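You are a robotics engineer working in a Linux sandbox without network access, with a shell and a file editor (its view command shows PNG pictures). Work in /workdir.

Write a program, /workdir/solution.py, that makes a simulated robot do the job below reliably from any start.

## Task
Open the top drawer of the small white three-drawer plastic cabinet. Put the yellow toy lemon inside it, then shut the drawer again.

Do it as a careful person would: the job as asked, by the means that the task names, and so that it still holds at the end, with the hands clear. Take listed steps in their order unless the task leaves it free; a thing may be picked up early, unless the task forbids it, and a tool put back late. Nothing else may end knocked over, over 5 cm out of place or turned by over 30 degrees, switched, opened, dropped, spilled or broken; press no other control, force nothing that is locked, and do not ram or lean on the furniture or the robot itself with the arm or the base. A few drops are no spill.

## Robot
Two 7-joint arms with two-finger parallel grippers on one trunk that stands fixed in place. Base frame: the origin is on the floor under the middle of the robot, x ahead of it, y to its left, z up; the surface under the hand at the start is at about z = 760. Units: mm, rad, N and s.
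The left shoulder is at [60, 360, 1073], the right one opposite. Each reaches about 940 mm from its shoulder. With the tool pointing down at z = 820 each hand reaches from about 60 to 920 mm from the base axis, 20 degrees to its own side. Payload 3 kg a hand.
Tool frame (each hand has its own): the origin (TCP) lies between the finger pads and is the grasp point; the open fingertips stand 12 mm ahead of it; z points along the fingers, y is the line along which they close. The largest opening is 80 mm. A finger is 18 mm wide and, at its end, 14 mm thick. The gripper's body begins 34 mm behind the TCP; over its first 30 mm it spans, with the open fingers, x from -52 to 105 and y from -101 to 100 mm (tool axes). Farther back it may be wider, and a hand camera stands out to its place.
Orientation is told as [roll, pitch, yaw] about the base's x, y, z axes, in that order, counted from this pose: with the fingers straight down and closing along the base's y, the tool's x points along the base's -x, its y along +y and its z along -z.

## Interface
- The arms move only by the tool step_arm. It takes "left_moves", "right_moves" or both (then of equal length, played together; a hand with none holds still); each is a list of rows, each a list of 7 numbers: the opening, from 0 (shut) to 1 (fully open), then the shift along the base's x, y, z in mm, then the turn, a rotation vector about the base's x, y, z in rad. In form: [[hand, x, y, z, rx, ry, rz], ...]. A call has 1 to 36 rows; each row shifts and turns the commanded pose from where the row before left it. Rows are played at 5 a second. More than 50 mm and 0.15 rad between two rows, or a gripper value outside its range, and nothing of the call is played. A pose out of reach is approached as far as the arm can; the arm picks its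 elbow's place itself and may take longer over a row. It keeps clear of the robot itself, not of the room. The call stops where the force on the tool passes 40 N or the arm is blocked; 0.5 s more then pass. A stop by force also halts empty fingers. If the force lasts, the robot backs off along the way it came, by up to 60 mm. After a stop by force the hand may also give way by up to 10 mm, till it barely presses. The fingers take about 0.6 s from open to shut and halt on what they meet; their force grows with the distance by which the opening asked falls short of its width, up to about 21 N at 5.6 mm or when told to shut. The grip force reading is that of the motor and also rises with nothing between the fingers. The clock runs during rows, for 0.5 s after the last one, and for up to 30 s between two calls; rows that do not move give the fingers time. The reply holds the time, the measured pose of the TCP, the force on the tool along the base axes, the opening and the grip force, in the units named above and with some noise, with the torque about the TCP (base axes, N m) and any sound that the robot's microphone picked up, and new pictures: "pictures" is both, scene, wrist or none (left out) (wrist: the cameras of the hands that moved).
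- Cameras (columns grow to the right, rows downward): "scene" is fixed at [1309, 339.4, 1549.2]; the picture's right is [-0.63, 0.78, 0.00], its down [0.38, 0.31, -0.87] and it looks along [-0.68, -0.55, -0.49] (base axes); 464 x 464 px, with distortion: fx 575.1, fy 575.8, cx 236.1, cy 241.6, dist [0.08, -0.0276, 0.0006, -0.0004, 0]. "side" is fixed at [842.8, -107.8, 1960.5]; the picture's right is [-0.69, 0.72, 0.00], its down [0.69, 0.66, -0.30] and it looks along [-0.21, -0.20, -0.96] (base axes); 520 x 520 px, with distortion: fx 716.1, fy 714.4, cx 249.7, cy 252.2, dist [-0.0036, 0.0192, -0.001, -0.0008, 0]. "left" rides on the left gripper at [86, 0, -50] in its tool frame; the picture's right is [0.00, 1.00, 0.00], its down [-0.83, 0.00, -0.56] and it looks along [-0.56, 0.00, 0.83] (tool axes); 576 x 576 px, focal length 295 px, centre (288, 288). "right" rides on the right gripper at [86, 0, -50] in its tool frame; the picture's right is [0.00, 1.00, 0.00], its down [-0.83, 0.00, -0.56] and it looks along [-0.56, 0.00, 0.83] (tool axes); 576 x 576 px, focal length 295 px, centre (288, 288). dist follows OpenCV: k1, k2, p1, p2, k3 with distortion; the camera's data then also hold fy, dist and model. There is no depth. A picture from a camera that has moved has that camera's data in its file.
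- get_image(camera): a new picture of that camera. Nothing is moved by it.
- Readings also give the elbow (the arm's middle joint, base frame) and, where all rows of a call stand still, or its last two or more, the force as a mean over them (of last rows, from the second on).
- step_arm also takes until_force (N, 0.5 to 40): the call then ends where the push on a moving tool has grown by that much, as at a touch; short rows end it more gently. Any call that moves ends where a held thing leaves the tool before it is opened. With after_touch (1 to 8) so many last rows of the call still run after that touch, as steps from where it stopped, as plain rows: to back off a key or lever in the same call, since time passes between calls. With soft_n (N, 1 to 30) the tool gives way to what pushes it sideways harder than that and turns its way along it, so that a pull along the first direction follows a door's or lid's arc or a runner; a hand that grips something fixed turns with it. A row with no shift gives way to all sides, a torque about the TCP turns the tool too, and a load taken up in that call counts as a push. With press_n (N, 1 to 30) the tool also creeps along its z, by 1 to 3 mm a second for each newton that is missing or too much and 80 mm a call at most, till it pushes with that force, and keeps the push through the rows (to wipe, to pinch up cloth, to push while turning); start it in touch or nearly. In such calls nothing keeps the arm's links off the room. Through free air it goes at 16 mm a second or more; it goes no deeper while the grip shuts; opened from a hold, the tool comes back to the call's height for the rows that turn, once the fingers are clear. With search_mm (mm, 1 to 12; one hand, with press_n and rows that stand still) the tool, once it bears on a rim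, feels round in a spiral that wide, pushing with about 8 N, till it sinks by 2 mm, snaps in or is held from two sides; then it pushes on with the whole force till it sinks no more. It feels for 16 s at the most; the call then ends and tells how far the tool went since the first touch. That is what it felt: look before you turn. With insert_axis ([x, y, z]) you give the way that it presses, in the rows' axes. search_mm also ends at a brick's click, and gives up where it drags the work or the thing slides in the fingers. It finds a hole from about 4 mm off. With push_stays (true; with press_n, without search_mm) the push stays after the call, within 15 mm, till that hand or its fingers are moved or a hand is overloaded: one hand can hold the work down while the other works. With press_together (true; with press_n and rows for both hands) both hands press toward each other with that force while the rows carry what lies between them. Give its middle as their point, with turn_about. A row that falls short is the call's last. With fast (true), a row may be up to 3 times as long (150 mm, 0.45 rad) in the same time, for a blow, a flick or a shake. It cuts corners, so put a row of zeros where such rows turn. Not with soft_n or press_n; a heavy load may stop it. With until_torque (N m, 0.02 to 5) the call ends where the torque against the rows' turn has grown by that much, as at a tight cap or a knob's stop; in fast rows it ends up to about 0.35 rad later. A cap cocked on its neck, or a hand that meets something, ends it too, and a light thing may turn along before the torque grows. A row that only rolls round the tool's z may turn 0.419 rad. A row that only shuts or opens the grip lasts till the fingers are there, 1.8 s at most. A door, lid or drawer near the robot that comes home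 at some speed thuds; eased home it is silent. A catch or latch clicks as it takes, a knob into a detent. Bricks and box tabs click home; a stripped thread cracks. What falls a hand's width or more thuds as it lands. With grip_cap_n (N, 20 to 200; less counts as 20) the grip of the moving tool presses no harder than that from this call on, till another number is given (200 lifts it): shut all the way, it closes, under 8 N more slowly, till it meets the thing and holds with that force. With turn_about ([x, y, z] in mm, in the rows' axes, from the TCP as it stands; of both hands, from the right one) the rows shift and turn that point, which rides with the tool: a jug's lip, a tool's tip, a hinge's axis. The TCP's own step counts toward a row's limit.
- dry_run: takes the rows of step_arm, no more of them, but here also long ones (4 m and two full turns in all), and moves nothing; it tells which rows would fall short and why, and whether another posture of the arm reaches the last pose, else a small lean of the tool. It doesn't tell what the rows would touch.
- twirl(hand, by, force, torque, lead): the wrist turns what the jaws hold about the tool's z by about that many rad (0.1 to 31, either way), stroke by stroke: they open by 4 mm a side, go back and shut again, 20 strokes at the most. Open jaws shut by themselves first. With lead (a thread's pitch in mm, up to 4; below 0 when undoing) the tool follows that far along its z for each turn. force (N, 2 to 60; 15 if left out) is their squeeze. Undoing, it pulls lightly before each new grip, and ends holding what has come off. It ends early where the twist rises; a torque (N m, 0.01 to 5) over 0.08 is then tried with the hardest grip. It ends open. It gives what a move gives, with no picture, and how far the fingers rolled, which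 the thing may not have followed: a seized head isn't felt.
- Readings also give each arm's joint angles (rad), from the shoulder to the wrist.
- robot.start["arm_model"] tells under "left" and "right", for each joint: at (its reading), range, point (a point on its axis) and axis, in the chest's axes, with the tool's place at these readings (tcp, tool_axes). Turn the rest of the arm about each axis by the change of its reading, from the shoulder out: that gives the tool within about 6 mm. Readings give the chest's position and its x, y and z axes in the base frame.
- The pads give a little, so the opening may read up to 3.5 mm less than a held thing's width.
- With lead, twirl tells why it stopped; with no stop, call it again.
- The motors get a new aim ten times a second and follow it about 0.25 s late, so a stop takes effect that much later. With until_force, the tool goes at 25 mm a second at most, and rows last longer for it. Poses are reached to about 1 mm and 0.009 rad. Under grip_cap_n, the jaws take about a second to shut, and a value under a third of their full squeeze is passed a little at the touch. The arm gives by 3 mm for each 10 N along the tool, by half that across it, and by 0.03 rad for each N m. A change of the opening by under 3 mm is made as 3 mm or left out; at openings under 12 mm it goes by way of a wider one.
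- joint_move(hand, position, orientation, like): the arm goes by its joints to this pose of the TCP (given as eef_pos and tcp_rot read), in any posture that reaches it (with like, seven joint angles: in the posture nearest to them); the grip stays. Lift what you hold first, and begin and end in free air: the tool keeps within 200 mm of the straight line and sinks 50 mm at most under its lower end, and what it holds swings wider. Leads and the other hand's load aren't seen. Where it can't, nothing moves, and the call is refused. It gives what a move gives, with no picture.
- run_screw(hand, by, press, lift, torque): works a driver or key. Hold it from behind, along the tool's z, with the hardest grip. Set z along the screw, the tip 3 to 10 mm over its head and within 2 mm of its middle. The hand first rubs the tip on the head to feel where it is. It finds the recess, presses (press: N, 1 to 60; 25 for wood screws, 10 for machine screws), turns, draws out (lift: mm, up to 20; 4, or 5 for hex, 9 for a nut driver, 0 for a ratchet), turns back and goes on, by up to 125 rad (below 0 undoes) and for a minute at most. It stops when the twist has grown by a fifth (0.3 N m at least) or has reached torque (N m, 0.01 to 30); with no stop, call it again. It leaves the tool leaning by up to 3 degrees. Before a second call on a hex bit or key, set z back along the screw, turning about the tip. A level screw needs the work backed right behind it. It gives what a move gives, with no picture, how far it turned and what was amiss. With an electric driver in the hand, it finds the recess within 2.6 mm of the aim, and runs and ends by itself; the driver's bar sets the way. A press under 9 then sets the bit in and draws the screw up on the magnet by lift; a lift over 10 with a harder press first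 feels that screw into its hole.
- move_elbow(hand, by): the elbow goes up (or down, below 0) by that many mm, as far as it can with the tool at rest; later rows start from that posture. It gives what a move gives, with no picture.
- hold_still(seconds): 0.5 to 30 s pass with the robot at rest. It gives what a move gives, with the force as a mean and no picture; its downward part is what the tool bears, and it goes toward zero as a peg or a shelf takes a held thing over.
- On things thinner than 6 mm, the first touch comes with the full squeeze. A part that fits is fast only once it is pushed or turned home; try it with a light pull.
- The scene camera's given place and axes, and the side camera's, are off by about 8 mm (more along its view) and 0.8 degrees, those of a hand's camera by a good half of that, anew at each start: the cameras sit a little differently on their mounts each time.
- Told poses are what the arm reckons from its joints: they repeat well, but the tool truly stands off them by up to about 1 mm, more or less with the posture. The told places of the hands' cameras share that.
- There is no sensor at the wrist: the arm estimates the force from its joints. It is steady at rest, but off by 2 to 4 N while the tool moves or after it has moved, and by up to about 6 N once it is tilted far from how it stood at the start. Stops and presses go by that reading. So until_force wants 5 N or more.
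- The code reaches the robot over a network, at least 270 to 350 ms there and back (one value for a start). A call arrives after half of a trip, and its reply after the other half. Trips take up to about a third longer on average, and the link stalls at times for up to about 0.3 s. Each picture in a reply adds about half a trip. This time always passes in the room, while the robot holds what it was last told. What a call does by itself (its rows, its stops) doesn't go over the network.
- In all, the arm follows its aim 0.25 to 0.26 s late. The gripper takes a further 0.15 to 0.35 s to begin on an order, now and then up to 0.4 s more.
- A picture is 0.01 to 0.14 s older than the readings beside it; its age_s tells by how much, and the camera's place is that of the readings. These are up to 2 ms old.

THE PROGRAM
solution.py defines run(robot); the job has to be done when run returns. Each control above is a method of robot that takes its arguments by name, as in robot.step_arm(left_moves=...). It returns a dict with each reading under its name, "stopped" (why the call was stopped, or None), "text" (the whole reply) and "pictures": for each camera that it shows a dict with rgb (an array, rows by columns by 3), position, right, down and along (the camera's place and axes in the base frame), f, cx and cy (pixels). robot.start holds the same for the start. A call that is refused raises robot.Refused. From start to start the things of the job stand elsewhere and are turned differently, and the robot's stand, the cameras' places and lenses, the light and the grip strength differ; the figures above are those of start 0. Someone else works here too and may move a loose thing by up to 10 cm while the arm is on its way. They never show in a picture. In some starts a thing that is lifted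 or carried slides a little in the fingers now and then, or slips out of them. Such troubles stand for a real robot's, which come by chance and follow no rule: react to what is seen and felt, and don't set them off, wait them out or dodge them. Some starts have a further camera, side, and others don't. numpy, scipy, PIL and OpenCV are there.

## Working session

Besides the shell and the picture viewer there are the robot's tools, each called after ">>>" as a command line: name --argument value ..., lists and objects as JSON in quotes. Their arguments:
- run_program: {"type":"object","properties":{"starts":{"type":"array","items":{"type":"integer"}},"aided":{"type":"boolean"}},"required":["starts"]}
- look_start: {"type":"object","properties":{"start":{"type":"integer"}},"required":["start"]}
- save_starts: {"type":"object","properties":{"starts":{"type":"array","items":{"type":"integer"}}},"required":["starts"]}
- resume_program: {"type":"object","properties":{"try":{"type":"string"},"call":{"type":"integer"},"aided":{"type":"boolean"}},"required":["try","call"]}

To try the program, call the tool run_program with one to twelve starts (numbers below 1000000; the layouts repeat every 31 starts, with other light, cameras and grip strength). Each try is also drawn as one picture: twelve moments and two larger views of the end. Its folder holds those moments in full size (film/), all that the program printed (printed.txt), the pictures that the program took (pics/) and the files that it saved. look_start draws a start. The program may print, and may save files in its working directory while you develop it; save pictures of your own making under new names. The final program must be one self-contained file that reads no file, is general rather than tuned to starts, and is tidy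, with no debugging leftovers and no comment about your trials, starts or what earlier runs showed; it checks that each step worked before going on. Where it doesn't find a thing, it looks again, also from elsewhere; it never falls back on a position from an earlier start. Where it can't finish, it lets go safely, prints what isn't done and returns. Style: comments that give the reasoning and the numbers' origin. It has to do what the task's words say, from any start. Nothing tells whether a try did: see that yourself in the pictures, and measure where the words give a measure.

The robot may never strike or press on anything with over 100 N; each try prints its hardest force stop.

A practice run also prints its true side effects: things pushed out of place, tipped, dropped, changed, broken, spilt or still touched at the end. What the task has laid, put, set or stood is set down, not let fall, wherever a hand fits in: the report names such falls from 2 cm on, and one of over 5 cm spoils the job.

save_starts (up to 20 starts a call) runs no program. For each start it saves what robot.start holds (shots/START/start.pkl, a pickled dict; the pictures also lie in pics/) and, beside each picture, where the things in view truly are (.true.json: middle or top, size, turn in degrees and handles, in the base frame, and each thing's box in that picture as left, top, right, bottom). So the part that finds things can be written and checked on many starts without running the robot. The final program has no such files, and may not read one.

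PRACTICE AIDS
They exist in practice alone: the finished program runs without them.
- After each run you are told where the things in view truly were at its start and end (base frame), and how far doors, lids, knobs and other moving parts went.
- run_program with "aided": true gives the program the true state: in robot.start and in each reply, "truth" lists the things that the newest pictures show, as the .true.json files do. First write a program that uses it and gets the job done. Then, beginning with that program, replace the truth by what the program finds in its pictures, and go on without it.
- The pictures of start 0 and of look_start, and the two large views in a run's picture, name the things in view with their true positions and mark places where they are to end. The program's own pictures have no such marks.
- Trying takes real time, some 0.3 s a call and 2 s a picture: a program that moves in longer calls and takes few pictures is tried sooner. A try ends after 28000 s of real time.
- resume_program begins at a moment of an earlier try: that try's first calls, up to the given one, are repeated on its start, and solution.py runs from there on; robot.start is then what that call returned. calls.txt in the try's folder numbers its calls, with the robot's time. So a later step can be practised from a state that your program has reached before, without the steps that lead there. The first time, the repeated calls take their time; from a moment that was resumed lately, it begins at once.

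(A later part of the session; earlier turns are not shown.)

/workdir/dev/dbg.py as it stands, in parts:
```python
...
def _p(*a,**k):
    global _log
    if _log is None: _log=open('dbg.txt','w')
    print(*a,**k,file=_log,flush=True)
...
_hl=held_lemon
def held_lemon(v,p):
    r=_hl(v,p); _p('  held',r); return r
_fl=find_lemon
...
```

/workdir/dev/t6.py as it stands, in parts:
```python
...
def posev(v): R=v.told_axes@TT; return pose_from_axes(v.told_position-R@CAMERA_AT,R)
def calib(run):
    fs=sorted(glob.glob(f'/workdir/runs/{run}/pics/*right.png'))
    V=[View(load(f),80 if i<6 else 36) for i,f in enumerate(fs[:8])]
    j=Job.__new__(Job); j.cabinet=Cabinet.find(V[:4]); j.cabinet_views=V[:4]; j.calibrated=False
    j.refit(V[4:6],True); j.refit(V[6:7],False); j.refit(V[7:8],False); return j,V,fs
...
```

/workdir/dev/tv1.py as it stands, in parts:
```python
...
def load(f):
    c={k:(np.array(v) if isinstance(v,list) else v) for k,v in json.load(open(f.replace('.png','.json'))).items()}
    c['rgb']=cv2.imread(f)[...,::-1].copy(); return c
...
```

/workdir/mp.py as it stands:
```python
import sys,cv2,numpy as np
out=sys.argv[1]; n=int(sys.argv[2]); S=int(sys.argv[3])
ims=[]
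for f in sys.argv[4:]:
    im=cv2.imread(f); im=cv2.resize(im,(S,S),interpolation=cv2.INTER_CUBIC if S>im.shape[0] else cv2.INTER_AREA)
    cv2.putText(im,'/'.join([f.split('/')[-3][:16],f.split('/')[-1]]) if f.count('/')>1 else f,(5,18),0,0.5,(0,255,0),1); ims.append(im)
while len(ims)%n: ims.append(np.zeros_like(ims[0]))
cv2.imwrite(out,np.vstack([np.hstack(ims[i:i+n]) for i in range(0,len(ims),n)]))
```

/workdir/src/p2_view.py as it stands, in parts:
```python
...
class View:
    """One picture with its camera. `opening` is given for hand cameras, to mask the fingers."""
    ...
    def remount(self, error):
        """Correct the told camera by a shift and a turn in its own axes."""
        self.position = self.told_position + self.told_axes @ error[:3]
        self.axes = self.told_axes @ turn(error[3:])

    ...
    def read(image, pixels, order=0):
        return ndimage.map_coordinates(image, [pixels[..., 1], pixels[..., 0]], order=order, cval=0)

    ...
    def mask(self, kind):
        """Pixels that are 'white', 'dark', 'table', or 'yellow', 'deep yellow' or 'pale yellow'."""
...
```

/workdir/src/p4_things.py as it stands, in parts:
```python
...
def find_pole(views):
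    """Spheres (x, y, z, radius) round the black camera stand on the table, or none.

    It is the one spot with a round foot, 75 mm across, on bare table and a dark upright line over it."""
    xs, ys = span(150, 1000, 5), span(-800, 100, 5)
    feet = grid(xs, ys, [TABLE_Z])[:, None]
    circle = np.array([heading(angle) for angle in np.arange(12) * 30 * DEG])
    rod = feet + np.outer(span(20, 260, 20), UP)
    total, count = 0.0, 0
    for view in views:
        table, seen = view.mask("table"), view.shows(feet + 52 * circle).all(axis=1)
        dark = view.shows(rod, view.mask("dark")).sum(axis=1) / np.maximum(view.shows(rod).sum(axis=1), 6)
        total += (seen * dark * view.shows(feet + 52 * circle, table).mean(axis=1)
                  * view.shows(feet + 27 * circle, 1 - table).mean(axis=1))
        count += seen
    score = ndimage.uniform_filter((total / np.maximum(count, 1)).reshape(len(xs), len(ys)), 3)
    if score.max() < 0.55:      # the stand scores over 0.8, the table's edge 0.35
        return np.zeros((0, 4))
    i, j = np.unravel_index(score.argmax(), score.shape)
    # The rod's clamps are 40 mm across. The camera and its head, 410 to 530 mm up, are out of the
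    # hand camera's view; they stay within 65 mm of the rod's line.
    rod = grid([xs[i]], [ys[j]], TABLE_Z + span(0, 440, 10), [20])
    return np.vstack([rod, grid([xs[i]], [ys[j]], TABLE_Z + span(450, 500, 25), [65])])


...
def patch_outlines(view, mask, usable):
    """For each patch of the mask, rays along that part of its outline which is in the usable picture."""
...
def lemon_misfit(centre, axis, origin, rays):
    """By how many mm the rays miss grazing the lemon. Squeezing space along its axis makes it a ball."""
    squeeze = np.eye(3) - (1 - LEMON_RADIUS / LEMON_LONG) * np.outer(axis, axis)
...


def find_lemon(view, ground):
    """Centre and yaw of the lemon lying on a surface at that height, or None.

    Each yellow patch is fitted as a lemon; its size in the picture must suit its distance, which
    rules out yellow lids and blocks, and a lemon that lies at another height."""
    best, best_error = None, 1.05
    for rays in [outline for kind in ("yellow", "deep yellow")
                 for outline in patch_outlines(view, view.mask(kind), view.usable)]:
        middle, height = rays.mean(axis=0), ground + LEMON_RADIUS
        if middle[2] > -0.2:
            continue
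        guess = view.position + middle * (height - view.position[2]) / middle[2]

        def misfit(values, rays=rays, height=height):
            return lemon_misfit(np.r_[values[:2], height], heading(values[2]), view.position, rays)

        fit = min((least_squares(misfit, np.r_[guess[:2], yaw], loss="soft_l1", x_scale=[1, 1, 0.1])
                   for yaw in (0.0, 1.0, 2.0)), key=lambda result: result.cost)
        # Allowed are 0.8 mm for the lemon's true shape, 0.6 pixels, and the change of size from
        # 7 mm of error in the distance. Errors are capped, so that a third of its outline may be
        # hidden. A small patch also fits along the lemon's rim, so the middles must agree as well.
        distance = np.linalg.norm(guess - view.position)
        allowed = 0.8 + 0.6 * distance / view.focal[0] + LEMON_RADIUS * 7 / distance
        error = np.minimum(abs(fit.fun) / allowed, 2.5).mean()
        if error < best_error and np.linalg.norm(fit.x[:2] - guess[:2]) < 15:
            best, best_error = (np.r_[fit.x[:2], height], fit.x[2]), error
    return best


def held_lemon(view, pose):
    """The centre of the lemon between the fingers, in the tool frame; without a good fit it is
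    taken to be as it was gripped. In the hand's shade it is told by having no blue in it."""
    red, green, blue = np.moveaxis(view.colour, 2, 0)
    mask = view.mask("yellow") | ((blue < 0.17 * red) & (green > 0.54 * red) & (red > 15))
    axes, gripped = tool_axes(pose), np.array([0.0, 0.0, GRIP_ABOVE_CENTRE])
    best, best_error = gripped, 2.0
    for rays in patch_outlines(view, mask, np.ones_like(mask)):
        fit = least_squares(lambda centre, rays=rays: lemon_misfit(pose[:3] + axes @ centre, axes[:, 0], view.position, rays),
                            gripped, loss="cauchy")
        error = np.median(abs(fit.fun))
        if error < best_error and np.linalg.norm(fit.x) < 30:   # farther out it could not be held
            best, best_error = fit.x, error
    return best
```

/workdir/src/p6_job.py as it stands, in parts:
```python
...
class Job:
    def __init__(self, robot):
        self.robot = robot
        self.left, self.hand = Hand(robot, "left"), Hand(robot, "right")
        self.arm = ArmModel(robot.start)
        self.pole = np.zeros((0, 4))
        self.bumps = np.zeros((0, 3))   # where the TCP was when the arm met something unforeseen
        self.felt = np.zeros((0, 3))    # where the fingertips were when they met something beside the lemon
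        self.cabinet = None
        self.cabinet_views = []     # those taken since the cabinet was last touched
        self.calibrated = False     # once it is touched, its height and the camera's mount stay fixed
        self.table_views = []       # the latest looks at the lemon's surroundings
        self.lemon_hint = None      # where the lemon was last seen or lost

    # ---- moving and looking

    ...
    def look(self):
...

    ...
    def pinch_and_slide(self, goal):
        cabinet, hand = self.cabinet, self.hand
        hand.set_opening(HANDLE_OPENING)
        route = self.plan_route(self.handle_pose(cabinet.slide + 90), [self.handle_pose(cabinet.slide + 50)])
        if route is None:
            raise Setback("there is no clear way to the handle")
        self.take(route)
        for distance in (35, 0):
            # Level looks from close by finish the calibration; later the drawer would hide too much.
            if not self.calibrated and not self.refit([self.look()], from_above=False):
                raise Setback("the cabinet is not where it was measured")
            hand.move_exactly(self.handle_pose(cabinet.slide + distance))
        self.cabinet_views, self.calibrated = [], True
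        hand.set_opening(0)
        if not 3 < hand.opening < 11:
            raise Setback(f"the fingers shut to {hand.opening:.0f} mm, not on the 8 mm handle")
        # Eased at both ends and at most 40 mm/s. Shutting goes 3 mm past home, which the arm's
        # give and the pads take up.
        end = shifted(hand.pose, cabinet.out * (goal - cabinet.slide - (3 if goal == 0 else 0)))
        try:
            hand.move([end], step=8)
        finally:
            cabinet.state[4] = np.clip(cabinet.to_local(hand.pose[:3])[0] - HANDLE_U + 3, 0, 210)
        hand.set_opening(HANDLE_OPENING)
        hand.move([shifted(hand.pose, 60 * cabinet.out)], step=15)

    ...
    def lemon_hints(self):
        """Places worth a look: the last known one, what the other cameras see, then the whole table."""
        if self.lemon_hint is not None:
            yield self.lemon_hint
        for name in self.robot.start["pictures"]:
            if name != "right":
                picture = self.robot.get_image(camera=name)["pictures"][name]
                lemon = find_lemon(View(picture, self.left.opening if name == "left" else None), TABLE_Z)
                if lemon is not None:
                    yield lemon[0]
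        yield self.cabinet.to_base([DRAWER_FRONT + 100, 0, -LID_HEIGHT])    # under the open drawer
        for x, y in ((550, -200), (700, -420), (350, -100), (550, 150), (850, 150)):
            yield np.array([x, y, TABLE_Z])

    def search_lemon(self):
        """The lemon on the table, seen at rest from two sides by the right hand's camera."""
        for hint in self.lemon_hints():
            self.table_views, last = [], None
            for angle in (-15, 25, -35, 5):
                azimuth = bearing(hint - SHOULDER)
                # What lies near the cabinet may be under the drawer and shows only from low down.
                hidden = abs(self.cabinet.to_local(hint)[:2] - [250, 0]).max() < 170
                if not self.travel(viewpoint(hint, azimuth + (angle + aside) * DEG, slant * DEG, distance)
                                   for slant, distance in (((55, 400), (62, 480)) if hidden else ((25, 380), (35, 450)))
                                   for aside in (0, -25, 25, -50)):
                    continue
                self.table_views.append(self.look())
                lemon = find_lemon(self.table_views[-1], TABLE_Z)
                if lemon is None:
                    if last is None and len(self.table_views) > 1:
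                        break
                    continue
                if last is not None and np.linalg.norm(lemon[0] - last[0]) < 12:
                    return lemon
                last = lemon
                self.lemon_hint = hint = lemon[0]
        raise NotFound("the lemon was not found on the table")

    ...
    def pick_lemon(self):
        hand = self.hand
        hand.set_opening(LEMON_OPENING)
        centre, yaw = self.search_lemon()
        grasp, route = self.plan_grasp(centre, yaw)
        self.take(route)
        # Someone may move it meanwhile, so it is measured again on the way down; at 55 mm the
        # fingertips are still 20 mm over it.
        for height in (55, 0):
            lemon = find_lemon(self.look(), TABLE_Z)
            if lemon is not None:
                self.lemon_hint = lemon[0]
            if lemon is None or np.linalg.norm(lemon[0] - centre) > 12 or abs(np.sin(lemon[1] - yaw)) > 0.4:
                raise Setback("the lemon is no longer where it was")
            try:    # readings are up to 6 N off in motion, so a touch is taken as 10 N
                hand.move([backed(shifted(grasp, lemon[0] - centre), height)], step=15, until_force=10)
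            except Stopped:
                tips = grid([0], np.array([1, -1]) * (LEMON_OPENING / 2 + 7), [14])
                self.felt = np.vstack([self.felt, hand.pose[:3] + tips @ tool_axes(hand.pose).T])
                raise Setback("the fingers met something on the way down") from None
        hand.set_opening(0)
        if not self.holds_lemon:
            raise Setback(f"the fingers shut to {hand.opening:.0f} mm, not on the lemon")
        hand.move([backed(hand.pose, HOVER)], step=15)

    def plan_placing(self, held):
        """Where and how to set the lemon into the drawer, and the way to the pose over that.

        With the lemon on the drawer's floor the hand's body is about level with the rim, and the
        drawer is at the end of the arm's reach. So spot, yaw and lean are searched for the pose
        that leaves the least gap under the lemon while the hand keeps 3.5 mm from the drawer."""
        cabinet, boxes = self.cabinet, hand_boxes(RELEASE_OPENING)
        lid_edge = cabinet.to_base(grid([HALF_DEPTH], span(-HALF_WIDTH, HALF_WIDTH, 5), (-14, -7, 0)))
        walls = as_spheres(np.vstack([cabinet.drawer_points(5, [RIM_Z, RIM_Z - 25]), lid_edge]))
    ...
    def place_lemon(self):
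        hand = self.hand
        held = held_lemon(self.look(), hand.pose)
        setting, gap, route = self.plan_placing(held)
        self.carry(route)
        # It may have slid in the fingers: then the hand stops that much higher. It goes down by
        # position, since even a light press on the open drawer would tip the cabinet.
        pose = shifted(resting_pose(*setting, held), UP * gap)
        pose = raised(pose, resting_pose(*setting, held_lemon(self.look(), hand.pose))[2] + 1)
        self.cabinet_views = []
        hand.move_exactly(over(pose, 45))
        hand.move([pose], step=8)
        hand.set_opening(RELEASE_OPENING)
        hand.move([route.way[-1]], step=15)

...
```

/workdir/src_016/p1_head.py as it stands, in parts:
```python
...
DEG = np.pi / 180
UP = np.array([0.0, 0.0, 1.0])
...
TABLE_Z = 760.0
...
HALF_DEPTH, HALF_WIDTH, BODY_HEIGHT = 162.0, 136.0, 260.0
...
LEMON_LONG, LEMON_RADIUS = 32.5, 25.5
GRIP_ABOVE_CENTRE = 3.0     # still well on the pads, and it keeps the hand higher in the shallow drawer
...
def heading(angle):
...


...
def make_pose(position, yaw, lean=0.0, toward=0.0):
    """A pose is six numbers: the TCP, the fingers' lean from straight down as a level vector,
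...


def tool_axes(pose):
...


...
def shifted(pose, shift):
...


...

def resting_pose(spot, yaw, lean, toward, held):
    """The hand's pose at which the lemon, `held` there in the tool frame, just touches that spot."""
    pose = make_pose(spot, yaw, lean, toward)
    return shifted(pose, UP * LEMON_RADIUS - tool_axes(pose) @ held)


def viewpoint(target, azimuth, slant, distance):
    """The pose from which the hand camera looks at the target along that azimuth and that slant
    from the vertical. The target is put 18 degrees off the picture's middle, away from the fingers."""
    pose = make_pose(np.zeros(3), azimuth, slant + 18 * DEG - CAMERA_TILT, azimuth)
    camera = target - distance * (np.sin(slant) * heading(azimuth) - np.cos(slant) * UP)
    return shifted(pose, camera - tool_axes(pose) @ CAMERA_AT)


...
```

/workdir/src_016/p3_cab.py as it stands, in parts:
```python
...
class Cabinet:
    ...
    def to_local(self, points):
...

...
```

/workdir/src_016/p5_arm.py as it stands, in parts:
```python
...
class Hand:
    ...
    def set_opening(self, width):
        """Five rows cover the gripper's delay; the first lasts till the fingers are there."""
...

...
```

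```bash
cd /workdir && python3 - <<'EOF'
p='src/p4_things.py'; s=open(p).read()
old=s[s.index("def find_lemon(view, ground):"):s.index("def held_lemon")]
new='''def find_lemon(view, cabinet):
    """Centre and yaw of the lemon lying on the table, or None.

    Each yellow patch is fitted as a lemon; its size in the picture must suit its distance, which
    rules out yellow lids and blocks, and a lemon that lies at another height."""
    best, best_error, height = None, 1.05, TABLE_Z + LEMON_RADIUS
    for rays in (patch_outlines(view, view.mask("yellow"), view.usable)
                 + patch_outlines(view, view.mask("deep yellow"), view.usable)):
        middle = rays.mean(axis=0)
        if middle[2] > -0.2:
            continue
        guess = view.position + middle * (height - view.position[2]) / middle[2]
        if np.all(abs(cabinet.to_local(guess)[:2]) < [HALF_DEPTH, HALF_WIDTH]):
            continue    # only the blocks that the cabinet stands on fit under it

        def misfit(values, rays=rays):
            return lemon_misfit(np.r_[values[:2], height], heading(values[2]), view.position, rays)

        fit = min((least_squares(misfit, np.r_[guess[:2], yaw], loss="soft_l1", x_scale=[1, 1, 0.1])
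                   for yaw in (0.0, 1.0, 2.0)), key=lambda result: result.cost)
        # Allowed are 0.8 mm for the lemon's true shape, 0.6 pixels, and the change of size from
        # 7 mm of error in the distance. Errors are capped, so that a third of its outline may be
        # hidden. A small patch also fits along the lemon's rim, so the middles must agree as well.
        distance = np.linalg.norm(guess - view.position)
        allowed = 0.8 + 0.6 * distance / view.focal[0] + LEMON_RADIUS * 7 / distance
        error = np.minimum(abs(fit.fun) / allowed, 2.5).mean()
        if error < best_error and np.linalg.norm(fit.x[:2] - guess[:2]) < 15:
            best, best_error = (np.r_[fit.x[:2], height], fit.x[2]), error
    return best


'''
s=s.replace(old,new); open(p,'w').write(s)
p='src/p6_job.py'; s=open(p).read()
s=s.replace('''        for view in views:
            lemon = find_lemon(view, TABLE_Z)
            if lemon is not None:
                self.lemon_hint = lemon[0]
''','''        for view in views:
            lemon = find_lemon(view, self.cabinet)
            if lemon is not None:
                self.lemon_hint = lemon[0]
                break
''')
s=s.replace("else None), TABLE_Z)","else None), self.cabinet)").replace("find_lemon(self.table_views[-1], TABLE_Z)","find_lemon(self.table_views[-1], self.cabinet)").replace("find_lemon(self.look(), TABLE_Z)","find_lemon(self.look(), self.cabinet)")
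open(p,'w').write(s)
EOF
grep -n "find_lemon" src/*; dev/build.sh dev/dbg.py dev/trouble.py; for s in 9005 9007 9014 9029 9030; do echo $s $((s%31)); done
```

```text
src/p4_things.py:73:def find_lemon(view, cabinet):
src/p6_job.py:183:            lemon = find_lemon(view, self.cabinet)
src/p6_job.py:304:                lemon = find_lemon(View(picture, self.left.opening if name == "left" else None), self.cabinet)
src/p6_job.py:324:                lemon = find_lemon(self.table_views[-1], self.cabinet)
src/p6_job.py:374:            lemon = find_lemon(self.look(), self.cabinet)
9005 15
9007 17
9014 24
9029 8
9030 9
```

>>> run_program --starts '[9004,8015,8021,9005,9007,9014]'

```text
start 9004: the program ran to its end; ended at 266 s after 88 calls; force stops 0; side effects: none; picture: runs/017_start9004/film.png
truly, at the start (base frame, mm): top plastic drawer middle [1052.0, -334.0, 976.0], slid to 0.0 (shut 0.0, open 210.0); toy lemon middle [599.0, -317.0, 785.0], turned -164.0 degrees; top plastic drawer inside top [1020.0, -298.0, 963.0], turned -138.0 degrees; side depth camera middle [441.0, -487.0, 1262.0], turned to 27.0 degrees (shut 0.0, open 55.0); side camera cable middle [407.0, -578.0, 922.0]; memory stick middle [339.0, -429.0, 839.0], turned -90.0 degrees; recorder cable plug middle [334.0, -489.0, 839.0], turned -90.0 degrees; recorder power switch middle [279.0, -429.0, 824.0], turned to -11.0 degrees (shut -11.0, open 11.0); camera recorder middle [305.0, -495.0, 791.0], turned -90.0 degrees
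truly, at the end (base frame, mm): top plastic drawer middle [1052.0, -333.0, 976.0], slid to 0.0 (shut 0.0, open 210.0); toy lemon middle [982.0, -276.0, 988.0], turned -172.0 degrees; top plastic drawer inside top [1020.0, -298.0, 963.0], turned -138.0 degrees; tilt lock knob middle [413.0, -485.0, 1233.0], turned to 0.0 degrees (shut 0.0, open 90.0); side depth camera middle [441.0, -487.0, 1262.0], turned to 27.0 degrees (shut 0.0, open 55.0); camera pan head middle [423.0, -502.0, 1215.0], turned to -0.0 degrees (shut 0.0, open 35.0); side camera plug middle [466.0, -512.0, 1231.0], turned -90.0 degrees; pan lock knob middle [430.0, -523.0, 1212.0], turned to 0.0 degrees (shut 0.0, open 90.0)
truly, parts that move: top plastic drawer slides from 0 (shut) to 210 (open) mm: 0 at the start, 0 to 197.1 on the way, 0 at the end; side depth camera turns from 0 (shut) to 55 (open) degrees: 27 at the start, 27 to 27 on the way, 27 at the end; recorder power switch turns from -11 (shut) to 11 (open) degrees: -11 at the start, -11 to -11 on the way, -11 at the end; middle plastic drawer slides from 0 (shut) to 210 (open) mm: 0 at the start, 0 to 0 on the way, 0 at the end; record button slides from 0 (shut) to 2 (open) mm: -0 at the start, -0 to -0 on the way, -0 at the end; bottom plastic drawer slides from 0 (shut) to 210 (open) mm: 0 at the start, 0 to 0 on the way, 0 at the end; tilt lock knob turns from 0 (shut) to 90 (open) degrees: 0 at the start, 0 to 0 on the way, 0 at the end; camera pan head turns from 0 (shut) to 35 (open) degrees: -0 at the start, -0 to -0 on the way, -0 at the end
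The top drawer is 196.2 mm out.
The lemon lies in the drawer.
The top drawer is 0.0 mm out.
Done: the lemon is in the top drawer and the drawer is shut.

start 8015: the program ran to its end; ended at 240 s after 84 calls; force stops 0; side effects: none; picture: runs/017_start8015/film.png
truly, at the start (base frame, mm): top plastic drawer middle [1052.0, -284.0, 976.0], slid to 0.0 (shut 0.0, open 210.0); toy lemon middle [641.0, -205.0, 785.0], turned -141.0 degrees; tilt lock knob middle [413.0, -435.0, 1233.0], turned to 0.0 degrees (shut 0.0, open 90.0); side depth camera middle [441.0, -437.0, 1262.0], turned to 27.0 degrees (shut 0.0, open 55.0); camera pan head middle [423.0, -452.0, 1215.0], turned to -0.0 degrees (shut 0.0, open 35.0); side camera plug middle [466.0, -462.0, 1231.0], turned -90.0 degrees; pan lock knob middle [430.0, -473.0, 1212.0], turned to 0.0 degrees (shut 0.0, open 90.0); side camera cable middle [407.0, -528.0, 922.0]; memory stick middle [339.0, -379.0, 839.0], turned -90.0 degrees; recorder cable plug middle [334.0, -439.0, 839.0], turned -90.0 degrees; recorder power switch middle [279.0, -379.0, 824.0], turned to -11.0 degrees (shut -11.0, open 11.0)
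truly, at the end (base frame, mm): top plastic drawer middle [1052.0, -283.0, 976.0], slid to 0.0 (shut 0.0, open 210.0); toy lemon middle [946.0, -272.0, 988.0], turned 178.0 degrees; top plastic drawer inside top [1020.0, -247.0, 963.0], turned -138.0 degrees; tilt lock knob middle [413.0, -435.0, 1233.0], turned to 0.0 degrees (shut 0.0, open 90.0); side depth camera middle [441.0, -437.0, 1262.0], turned to 27.0 degrees (shut 0.0, open 55.0); camera pan head middle [423.0, -452.0, 1215.0], turned to -0.0 degrees (shut 0.0, open 35.0); side camera plug middle [466.0, -462.0, 1231.0], turned -90.0 degrees; pan lock knob middle [430.0, -473.0, 1212.0], turned to 0.0 degrees (shut 0.0, open 90.0)
truly, parts that move: top plastic drawer slides from 0 (shut) to 210 (open) mm: 0 at the start, 0 to 196 on the way, 0 at the end; tilt lock knob turns from 0 (shut) to 90 (open) degrees: 0 at the start, 0 to 0 on the way, 0 at the end; side depth camera turns from 0 (shut) to 55 (open) degrees: 27 at the start, 27 to 27 on the way, 27 at the end; camera pan head turns from 0 (shut) to 35 (open) degrees: -0 at the start, -0 to -0 on the way, -0 at the end; pan lock knob turns from 0 (shut) to 90 (open) degrees: 0 at the start, 0 to 0 on the way, 0 at the end; recorder power switch turns from -11 (shut) to 11 (open) degrees: -11 at the start, -11 to -11 on the way, -11 at the end; middle plastic drawer slides from 0 (shut) to 210 (open) mm: 0 at the start, 0 to 0 on the way, 0 at the end; bottom plastic drawer slides from 0 (shut) to 210 (open) mm: 0 at the start, 0 to 0 on the way, 0 at the end
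The top drawer is 195.3 mm out.
The lemon lies in the drawer.
The top drawer is 0.0 mm out.
Done: the lemon is in the top drawer and the drawer is shut.

start 8021: the program ran to its end; ended at 251 s after 86 calls; force stops 0; side effects: none; picture: runs/017_start8021/film.png
truly, at the start (base frame, mm): top plastic drawer middle [1052.0, -334.0, 976.0], slid to 0.0 (shut 0.0, open 210.0); toy lemon middle [639.0, -343.0, 785.0], turned 58.0 degrees; side camera cable middle [407.0, -578.0, 922.0]; memory stick middle [339.0, -429.0, 839.0], turned -90.0 degrees; recorder cable plug middle [334.0, -489.0, 839.0], turned -90.0 degrees; recorder power switch middle [279.0, -429.0, 824.0], turned to -11.0 degrees (shut -11.0, open 11.0); coffee pod middle [744.0, -243.0, 782.0], turned -65.0 degrees; toy eggplant middle [572.0, -47.0, 776.0], turned -81.0 degrees
truly, at the end (base frame, mm): top plastic drawer middle [1052.0, -333.0, 976.0], slid to 0.0 (shut 0.0, open 210.0); toy lemon middle [952.0, -341.0, 988.0], turned 24.0 degrees; top plastic drawer inside top [1020.0, -297.0, 963.0], turned -138.0 degrees; camera pan head middle [423.0, -502.0, 1215.0], turned to -0.0 degrees (shut 0.0, open 35.0); side camera plug middle [466.0, -512.0, 1231.0], turned -90.0 degrees; pan lock knob middle [430.0, -523.0, 1212.0], turned to 0.0 degrees (shut 0.0, open 90.0)
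truly, parts that move: top plastic drawer slides from 0 (shut) to 210 (open) mm: 0 at the start, 0 to 197.8 on the way, 0 at the end; recorder power switch turns from -11 (shut) to 11 (open) degrees: -11 at the start, -11 to -11 on the way, -11 at the end; middle plastic drawer slides from 0 (shut) to 210 (open) mm: 0 at the start, 0 to 0.1 on the way, 0.1 at the end; record button slides from 0 (shut) to 2 (open) mm: -0 at the start, -0 to -0 on the way, -0 at the end; bottom plastic drawer slides from 0 (shut) to 210 (open) mm: 0 at the start, 0 to 0.1 on the way, 0.1 at the end; camera pan head turns from 0 (shut) to 35 (open) degrees: -0 at the start, -0 to -0 on the way, -0 at the end; pan lock knob turns from 0 (shut) to 90 (open) degrees: 0 at the start, 0 to 0 on the way, 0 at the end
The top drawer is 198.0 mm out.
The lemon lies in the drawer.
The top drawer is 0.0 mm out.
Done: the lemon is in the top drawer and the drawer is shut.

start 9005: the program ran to its end; ended at 302 s after 104 calls; force stops 0; side effects: none; picture: runs/017_start9005/film.png
truly, at the start (base frame, mm): top plastic drawer middle [1052.0, -284.0, 976.0], slid to 0.0 (shut 0.0, open 210.0); toy lemon middle [645.0, -262.0, 785.0], turned 65.0 degrees; top plastic drawer inside top [1020.0, -248.0, 963.0], turned -138.0 degrees; side camera plug middle [466.0, -462.0, 1231.0], turned -90.0 degrees; camera pan head middle [423.0, -452.0, 1215.0], turned to -0.0 degrees (shut 0.0, open 35.0); side depth camera middle [441.0, -437.0, 1262.0], turned to 27.0 degrees (shut 0.0, open 55.0); pan lock knob middle [430.0, -473.0, 1212.0], turned to 0.0 degrees (shut 0.0, open 90.0); side camera cable middle [407.0, -528.0, 922.0]; memory stick middle [339.0, -379.0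, 839.0], turned -90.0 degrees; recorder cable plug middle [334.0, -439.0, 839.0], turned -90.0 degrees; recorder power switch middle [279.0, -379.0, 824.0], turned to -11.0 degrees (shut -11.0, open 11.0)
truly, at the end (base frame, mm): top plastic drawer middle [1051.0, -283.0, 976.0], slid to -0.0 (shut 0.0, open 210.0); toy lemon middle [950.0, -272.0, 988.0], turned 36.0 degrees; top plastic drawer inside top [1019.0, -247.0, 963.0], turned -138.0 degrees; side depth camera middle [441.0, -437.0, 1262.0], turned to 27.0 degrees (shut 0.0, open 55.0); camera pan head middle [423.0, -452.0, 1215.0], turned to -0.0 degrees (shut 0.0, open 35.0); side camera plug middle [466.0, -462.0, 1231.0], turned -90.0 degrees; pan lock knob middle [430.0, -473.0, 1212.0], turned to 0.0 degrees (shut 0.0, open 90.0)
truly, parts that move: top plastic drawer slides from 0 (shut) to 210 (open) mm: 0 at the start, 0 to 196.3 on the way, -0 at the end; camera pan head turns from 0 (shut) to 35 (open) degrees: -0 at the start, -0 to -0 on the way, -0 at the end; side depth camera turns from 0 (shut) to 55 (open) degrees: 27 at the start, 27 to 27 on the way, 27 at the end; pan lock knob turns from 0 (shut) to 90 (open) degrees: 0 at the start, 0 to 0 on the way, 0 at the end; recorder power switch turns from -11 (shut) to 11 (open) degrees: -11 at the start, -11 to -11 on the way, -11 at the end; middle plastic drawer slides from 0 (shut) to 210 (open) mm: 0 at the start, 0 to 0 on the way, 0 at the end; bottom plastic drawer slides from 0 (shut) to 210 (open) mm: 0 at the start, 0 to 0 on the way, 0 at the end
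The top drawer is 195.6 mm out.
The lemon lies in the drawer.
The top drawer is 0.0 mm out.
Done: the lemon is in the top drawer and the drawer is shut.

start 9007: the program ran to its end; ended at 255 s after 87 calls; force stops 0; side effects: none; picture: runs/017_start9007/film.png
truly, at the start (base frame, mm): top plastic drawer middle [1052.0, -284.0, 976.0], slid to 0.0 (shut 0.0, open 210.0); toy lemon middle [641.0, -205.0, 785.0], turned -141.0 degrees; top plastic drawer inside top [1020.0, -248.0, 963.0], turned -138.0 degrees; side depth camera middle [441.0, -437.0, 1262.0], turned to 27.0 degrees (shut 0.0, open 55.0); side camera cable middle [407.0, -528.0, 922.0]; memory stick middle [339.0, -379.0, 839.0], turned -90.0 degrees; recorder cable plug middle [334.0, -439.0, 839.0], turned -90.0 degrees
truly, at the end (base frame, mm): top plastic drawer middle [1052.0, -283.0, 976.0], slid to -0.0 (shut 0.0, open 210.0); toy lemon middle [1073.0, -258.0, 988.0], turned 90.0 degrees; top plastic drawer inside top [1020.0, -247.0, 963.0], turned -138.0 degrees; tilt lock knob middle [413.0, -435.0, 1233.0], turned to 0.0 degrees (shut 0.0, open 90.0); side depth camera middle [441.0, -437.0, 1262.0], turned to 27.0 degrees (shut 0.0, open 55.0); camera pan head middle [423.0, -452.0, 1215.0], turned to -0.0 degrees (shut 0.0, open 35.0); side camera plug middle [466.0, -462.0, 1231.0], turned -90.0 degrees; pan lock knob middle [430.0, -473.0, 1212.0], turned to 0.0 degrees (shut 0.0, open 90.0)
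truly, parts that move: top plastic drawer slides from 0 (shut) to 210 (open) mm: 0 at the start, 0 to 196.6 on the way, -0 at the end; side depth camera turns from 0 (shut) to 55 (open) degrees: 27 at the start, 27 to 27 on the way, 27 at the end; middle plastic drawer slides from 0 (shut) to 210 (open) mm: 0 at the start, 0 to 0 on the way, 0 at the end; recorder power switch turns from -11 (shut) to 11 (open) degrees: -11 at the start, -11 to -11 on the way, -11 at the end; bottom plastic drawer slides from 0 (shut) to 210 (open) mm: 0 at the start, 0 to 0 on the way, 0 at the end; tilt lock knob turns from 0 (shut) to 90 (open) degrees: 0 at the start, 0 to 0 on the way, 0 at the end; camera pan head turns from 0 (shut) to 35 (open) degrees: -0 at the start, -0 to -0 on the way, -0 at the end; pan lock knob turns from 0 (shut) to 90 (open) degrees: 0 at the start, 0 to 0 on the way, 0 at the end
The top drawer is 195.6 mm out.
The lemon lies in the drawer.
The top drawer is 0.0 mm out.
Done: the lemon is in the top drawer and the drawer is shut.

start 9014: the program ran to its end; ended at 259 s after 86 calls; force stops 0; side effects: toy carrot was pushed out of place; picture: runs/017_start9014/film.png
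truly, at the start (base frame, mm): top plastic drawer middle [1052.0, -384.0, 976.0], slid to 0.0 (shut 0.0, open 210.0); toy lemon middle [589.0, -276.0, 785.0], turned -10.0 degrees; top plastic drawer inside top [1020.0, -348.0, 963.0], turned -138.0 degrees; side depth camera middle [441.0, -537.0, 1262.0], turned to 27.0 degrees (shut 0.0, open 55.0); camera pan head middle [423.0, -552.0, 1215.0], turned to -0.0 degrees (shut 0.0, open 35.0); side camera plug middle [466.0, -562.0, 1231.0], turned -90.0 degrees; memory stick middle [339.0, -479.0, 839.0], turned -90.0 degrees; side camera cable middle [407.0, -628.0, 922.0]; recorder cable plug middle [334.0, -539.0, 839.0], turned -90.0 degrees; recorder power switch middle [279.0, -479.0, 824.0], turned to -11.0 degrees (shut -11.0, open 11.0)
truly, at the end (base frame, mm): top plastic drawer middle [1052.0, -383.0, 976.0], slid to 0.3 (shut 0.0, open 210.0); toy lemon middle [943.0, -384.0, 988.0], turned -167.0 degrees; top plastic drawer inside top [1020.0, -348.0, 963.0], turned -138.0 degrees; side depth camera middle [441.0, -537.0, 1262.0], turned to 27.0 degrees (shut 0.0, open 55.0); camera pan head middle [423.0, -552.0, 1215.0], turned to -0.0 degrees (shut 0.0, open 35.0); side camera plug middle [466.0, -562.0, 1231.0], turned -90.0 degrees
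truly, parts that move: top plastic drawer slides from 0 (shut) to 210 (open) mm: 0 at the start, 0 to 197 on the way, 0.3 at the end; side depth camera turns from 0 (shut) to 55 (open) degrees: 27 at the start, 27 to 27 on the way, 27 at the end; camera pan head turns from 0 (shut) to 35 (open) degrees: -0 at the start, -0 to -0 on the way, -0 at the end; recorder power switch turns from -11 (shut) to 11 (open) degrees: -11 at the start, -11 to -11 on the way, -11 at the end; middle plastic drawer slides from 0 (shut) to 210 (open) mm: 0 at the start, 0 to 0 on the way, 0 at the end; record button slides from 0 (shut) to 2 (open) mm: -0 at the start, -0 to -0 on the way, -0 at the end; bottom plastic drawer slides from 0 (shut) to 210 (open) mm: 0 at the start, 0 to 0 on the way, 0 at the end
The top drawer is 196.3 mm out.
The lemon lies in the drawer.
The top drawer is 0.0 mm out.
Done: the lemon is in the top drawer and the drawer is shut.
```

```bash
cd /workdir && for d in runs/017_start9004 runs/017_start9007 runs/017_start9014; do echo $d; sed -n '/RELOC/,$p' $d/dbg.txt | grep -E "RELOC|L |held|place|grip 63" | cut -c1-200;  ls $d/pics | grep right.png | cut -c1-3 | tail -n 14 | tr '\n' ' '; echo; done
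```

```text
runs/017_start9004
  RELOCATE [ 719.2 -289.   785.5] -7.661711659963834 clear 3.487018434636375
 L 718.5,-277.8,786,168; L 718.3,-277.7,786,172;  grasp [ 716.3 -277.4  787.7] [ 41.6  -5.9 171.9] 2 43 1.7s
 L 717.1,-277.8,786,171; L 716.6,-277.4,786,171;  t165 grip 0 48.5 [ 714.4 -276.7  788.6] [-2.8 -0.1 -1.9]
  held [-14.6  -1.6  -5.4]
  place [285.2  11.  -87. ] [176.9  12.   16.2] gap 13.9 2 43 1.8s
  held [-20.7  -3.3  -0.5]
  t190 grip 63.0 62.6 [ 867.9 -131.9 1000.3] [-1.1 -0.8 -2.4]
045 049 061 063 067 070 074 077 082 085 095 097 114 116 
runs/017_start9007
  RELOCATE [560.1 -98.1 785.5] 115.08317134856811 clear 3.2724457385041346
 L 563.4,-111.0,786,109; L 563.4,-111.3,786,109;  grasp [ 563.2 -113.2  787.7] [  4.   41.8 -95.5] 1 33 1.0s
 L 563.0,-110.7,786,112; L 563.0,-110.6,786,113;  t157 grip 0 50.7 [ 563.5 -112.4  788. ] [ 0.7 -2.3  1.6]
  held [ 3.6  0.1 -0.1]
  place [272.6  66.  -87. ] [402.    5.   17.2] gap 13.1 3 94 0.9s
  held [ 4.8 -1.3 -1.6]
  t188 grip 63.0 63.6 [ 824.3 -122.1 1002. ] [-0.1 -0.4  0.8]
044 047 059 061 065 068 072 074 080 084 093 095 112 114 
runs/017_start9014
  RELOCATE [ 575.  -220.   785.5] 41.6723573758343 clear 3.3635783806176924
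 L 595.2,-216.6,786,25; L 595.1,-216.9,786,27;  grasp [ 594.4 -217.7  788.3] [12.5 15.6 51.3] 1 16 3.7s
 L 596.2,-215.3,786,23; L 597.4,-214.1,786,18;  t172 grip 0 50.6 [ 597.2 -214.2  788.1] [2.  0.5 1.6]
  held [0. 0. 3.]
  place [273.3  66.  -87. ] [401.9   0.   10. ] gap 5.5 2 113 2.8s
  held [2.1 1.  1.6]
  t196 grip 63.0 62.6 [ 820.5 -225.9  997.4] [0.3 1.9 1. ]
048 050 063 065 069 072 074 077 082 085 093 095 110 112 
```

```bash
cd /workdir && python3 mp.py v/a.png 4 350 runs/017_start9014/pics/{022,065,074,077}_right.png runs/017_start9014/pics/{082,114}_right.png runs/017_start9007/pics/{080,093}_right.png 2>&1 | tail -1 || true; ls runs/017_start9014/pics | grep right.png | cut -c1-3 | tr '\n' ' '
```

```text
AttributeError: 'NoneType' object has no attribute 'shape'
000 005 007 011 014 016 020 023 029 031 048 050 063 065 069 072 074 077 082 085 093 095 110 112 
```

```bash
cd /workdir && python3 mp.py v/a.png 4 350 runs/017_start9014/pics/{023,065,072,074,077,082}_right.png runs/017_start9007/pics/{084,093}_right.png
```

```text
(no output)
```

View /workdir/v/a.png

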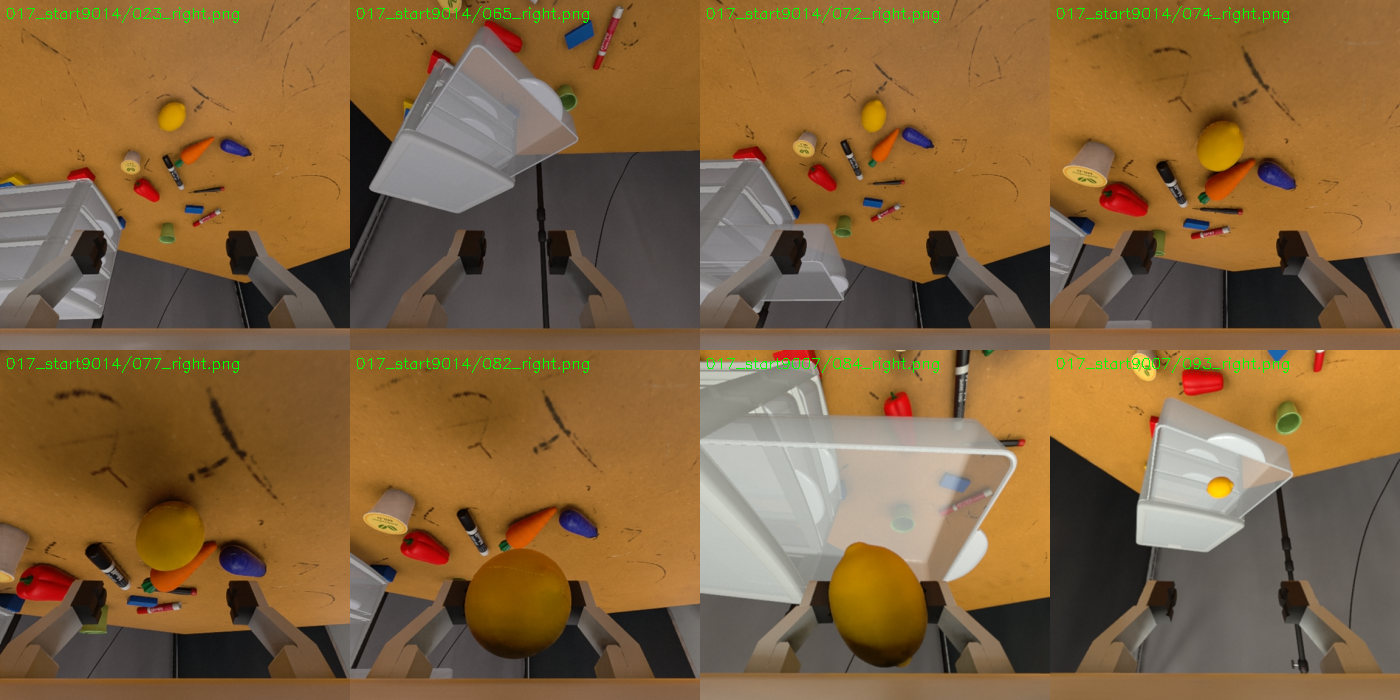

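```bash
cd /workdir && python3 - <<'EOF'
p='src/p1_head.py'; s=open(p).read()
old=s[s.index("def resting_pose"):s.index("def viewpoint")]
new='''def resting_pose(spot, yaw, lean, toward, held):
    """The hand's pose at which the lemon just touches that spot. `held` is its centre and its axis
    in the tool frame; tilted, it reaches lower, by up to 10 mm with its nub."""
    pose = make_pose(spot, yaw, lean, toward)
    centre, axis = held @ tool_axes(pose).T
    return shifted(pose, UP * (LEMON_RADIUS + 10 * axis[2] ** 2) - centre)


'''
s=s.replace(old,new); open(p,'w').write(s)

p='src/p4_things.py'; s=open(p).read()
old=s[s.index("def held_lemon"):]
new='''def held_lemon(view, pose, gripped):
    """The centre and the axis of the lemon between the fingers, in the tool frame; without a good
    fit it is taken to be as it was gripped. In the hand's shade it is told by having no blue in it."""
    red, green, blue = np.moveaxis(view.colour, 2, 0)
    mask = view.mask("yellow") | ((blue < 0.17 * red) & (green > 0.54 * red) & (red > 15))
    axes, best, best_error = tool_axes(pose), gripped, 2.0
    for rays in patch_outlines(view, mask, np.ones_like(mask)):
        def misfit(centre, rays=rays):
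            return lemon_misfit(pose[:3] + axes @ centre, axes @ gripped[1], view.position, rays)

        fit = least_squares(misfit, gripped[0], loss="cauchy")
        error = np.median(abs(fit.fun))
        if error < best_error and np.linalg.norm(fit.x) < 30:   # farther out it could not be held
            best, best_error = np.array([fit.x, gripped[1]]), error
    return best


'''
s=s.replace(old,new); open(p,'w').write(s)

p='src/p6_job.py'; s=open(p).read()
s=s.replace("held_lemon(self.look(), hand.pose)","self.look_at_held()")
s=s.replace('''        self.lemon_hint = None      # where the lemon was last seen or lost
''','''        self.lemon_hint = None      # where the lemon was last seen or lost
        self.gripped = None         # its centre and axis in the tool frame when the fingers shut
''')
s=s.replace('''        hand.set_opening(0)
        if not self.holds_lemon:''','''        self.gripped = np.array([GRIP_ABOVE_CENTRE * UP, heading(yaw) @ tool_axes(grasp)])
        hand.set_opening(0)
        if not self.holds_lemon:''')
s=s.replace('''    def plan_placing(self''','''    def look_at_held(self):
        return held_lemon(self.look(), self.hand.pose, self.gripped)

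    def plan_placing(self''')
open(p,'w').write(s)
s=open('dev/dbg.py').read()
s=s.replace("def held_lemon(v,p):\n    r=_hl(v,p); _p('  held',r); return r","def held_lemon(v,p,g):\n    r=_hl(v,p,g); _p('  held',r[0],r[1]*100,r is g); return r")
open('dev/dbg.py','w').write(s)
EOF
cat > dev/t35.py <<'EOF'
import sys; sys.path.insert(0,'/workdir/dev')
from t6 import *
for run,g,yaw,ks in (('017_start9004',[41.6,-5.9,171.9],171,('082','085')),('017_start9007',[4,41.8,-95.5],111,('080','084')),('017_start9014',[12.5,15.6,51.3],22,('082','085'))):
    j,V,fs=calib(run); gp=np.r_[0,0,0,np.array(g)*DEG]
    gr=np.array([3*UP,heading(yaw*DEG)@tool_axes(gp)])
    for k in ks:
        v=View(load(f'runs/{run}/pics/{k}_right.png'),50); v.remount(j.cabinet.mount); r=held_lemon(v,posev(v),gr); print(run,k,r.ravel(),r is gr)
EOF
python3 dev/t35.py
```

```text
017_start9004 082 [-11.64  -0.7   -5.13  -0.74  -0.02  -0.67] False
017_start9004 085 [ 0.    0.    3.   -0.74 -0.02 -0.67] True
017_start9007 080 [ 0.16  1.37  6.11  0.67 -0.45  0.6 ] False
017_start9007 084 [ 0.84  1.34  6.55  0.67 -0.45  0.6 ] False
017_start9014 082 [-3.56 -0.36 -1.61 -0.82 -0.49  0.3 ] False
017_start9014 085 [-2.97 -0.42 -1.91 -0.82 -0.49  0.3 ] False
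```

```bash
cd /workdir && python3 mp.py v/a.png 4 330 runs/017_start9004/pics/{074,077,082,085}_right.png
```

```text
(no output)
```

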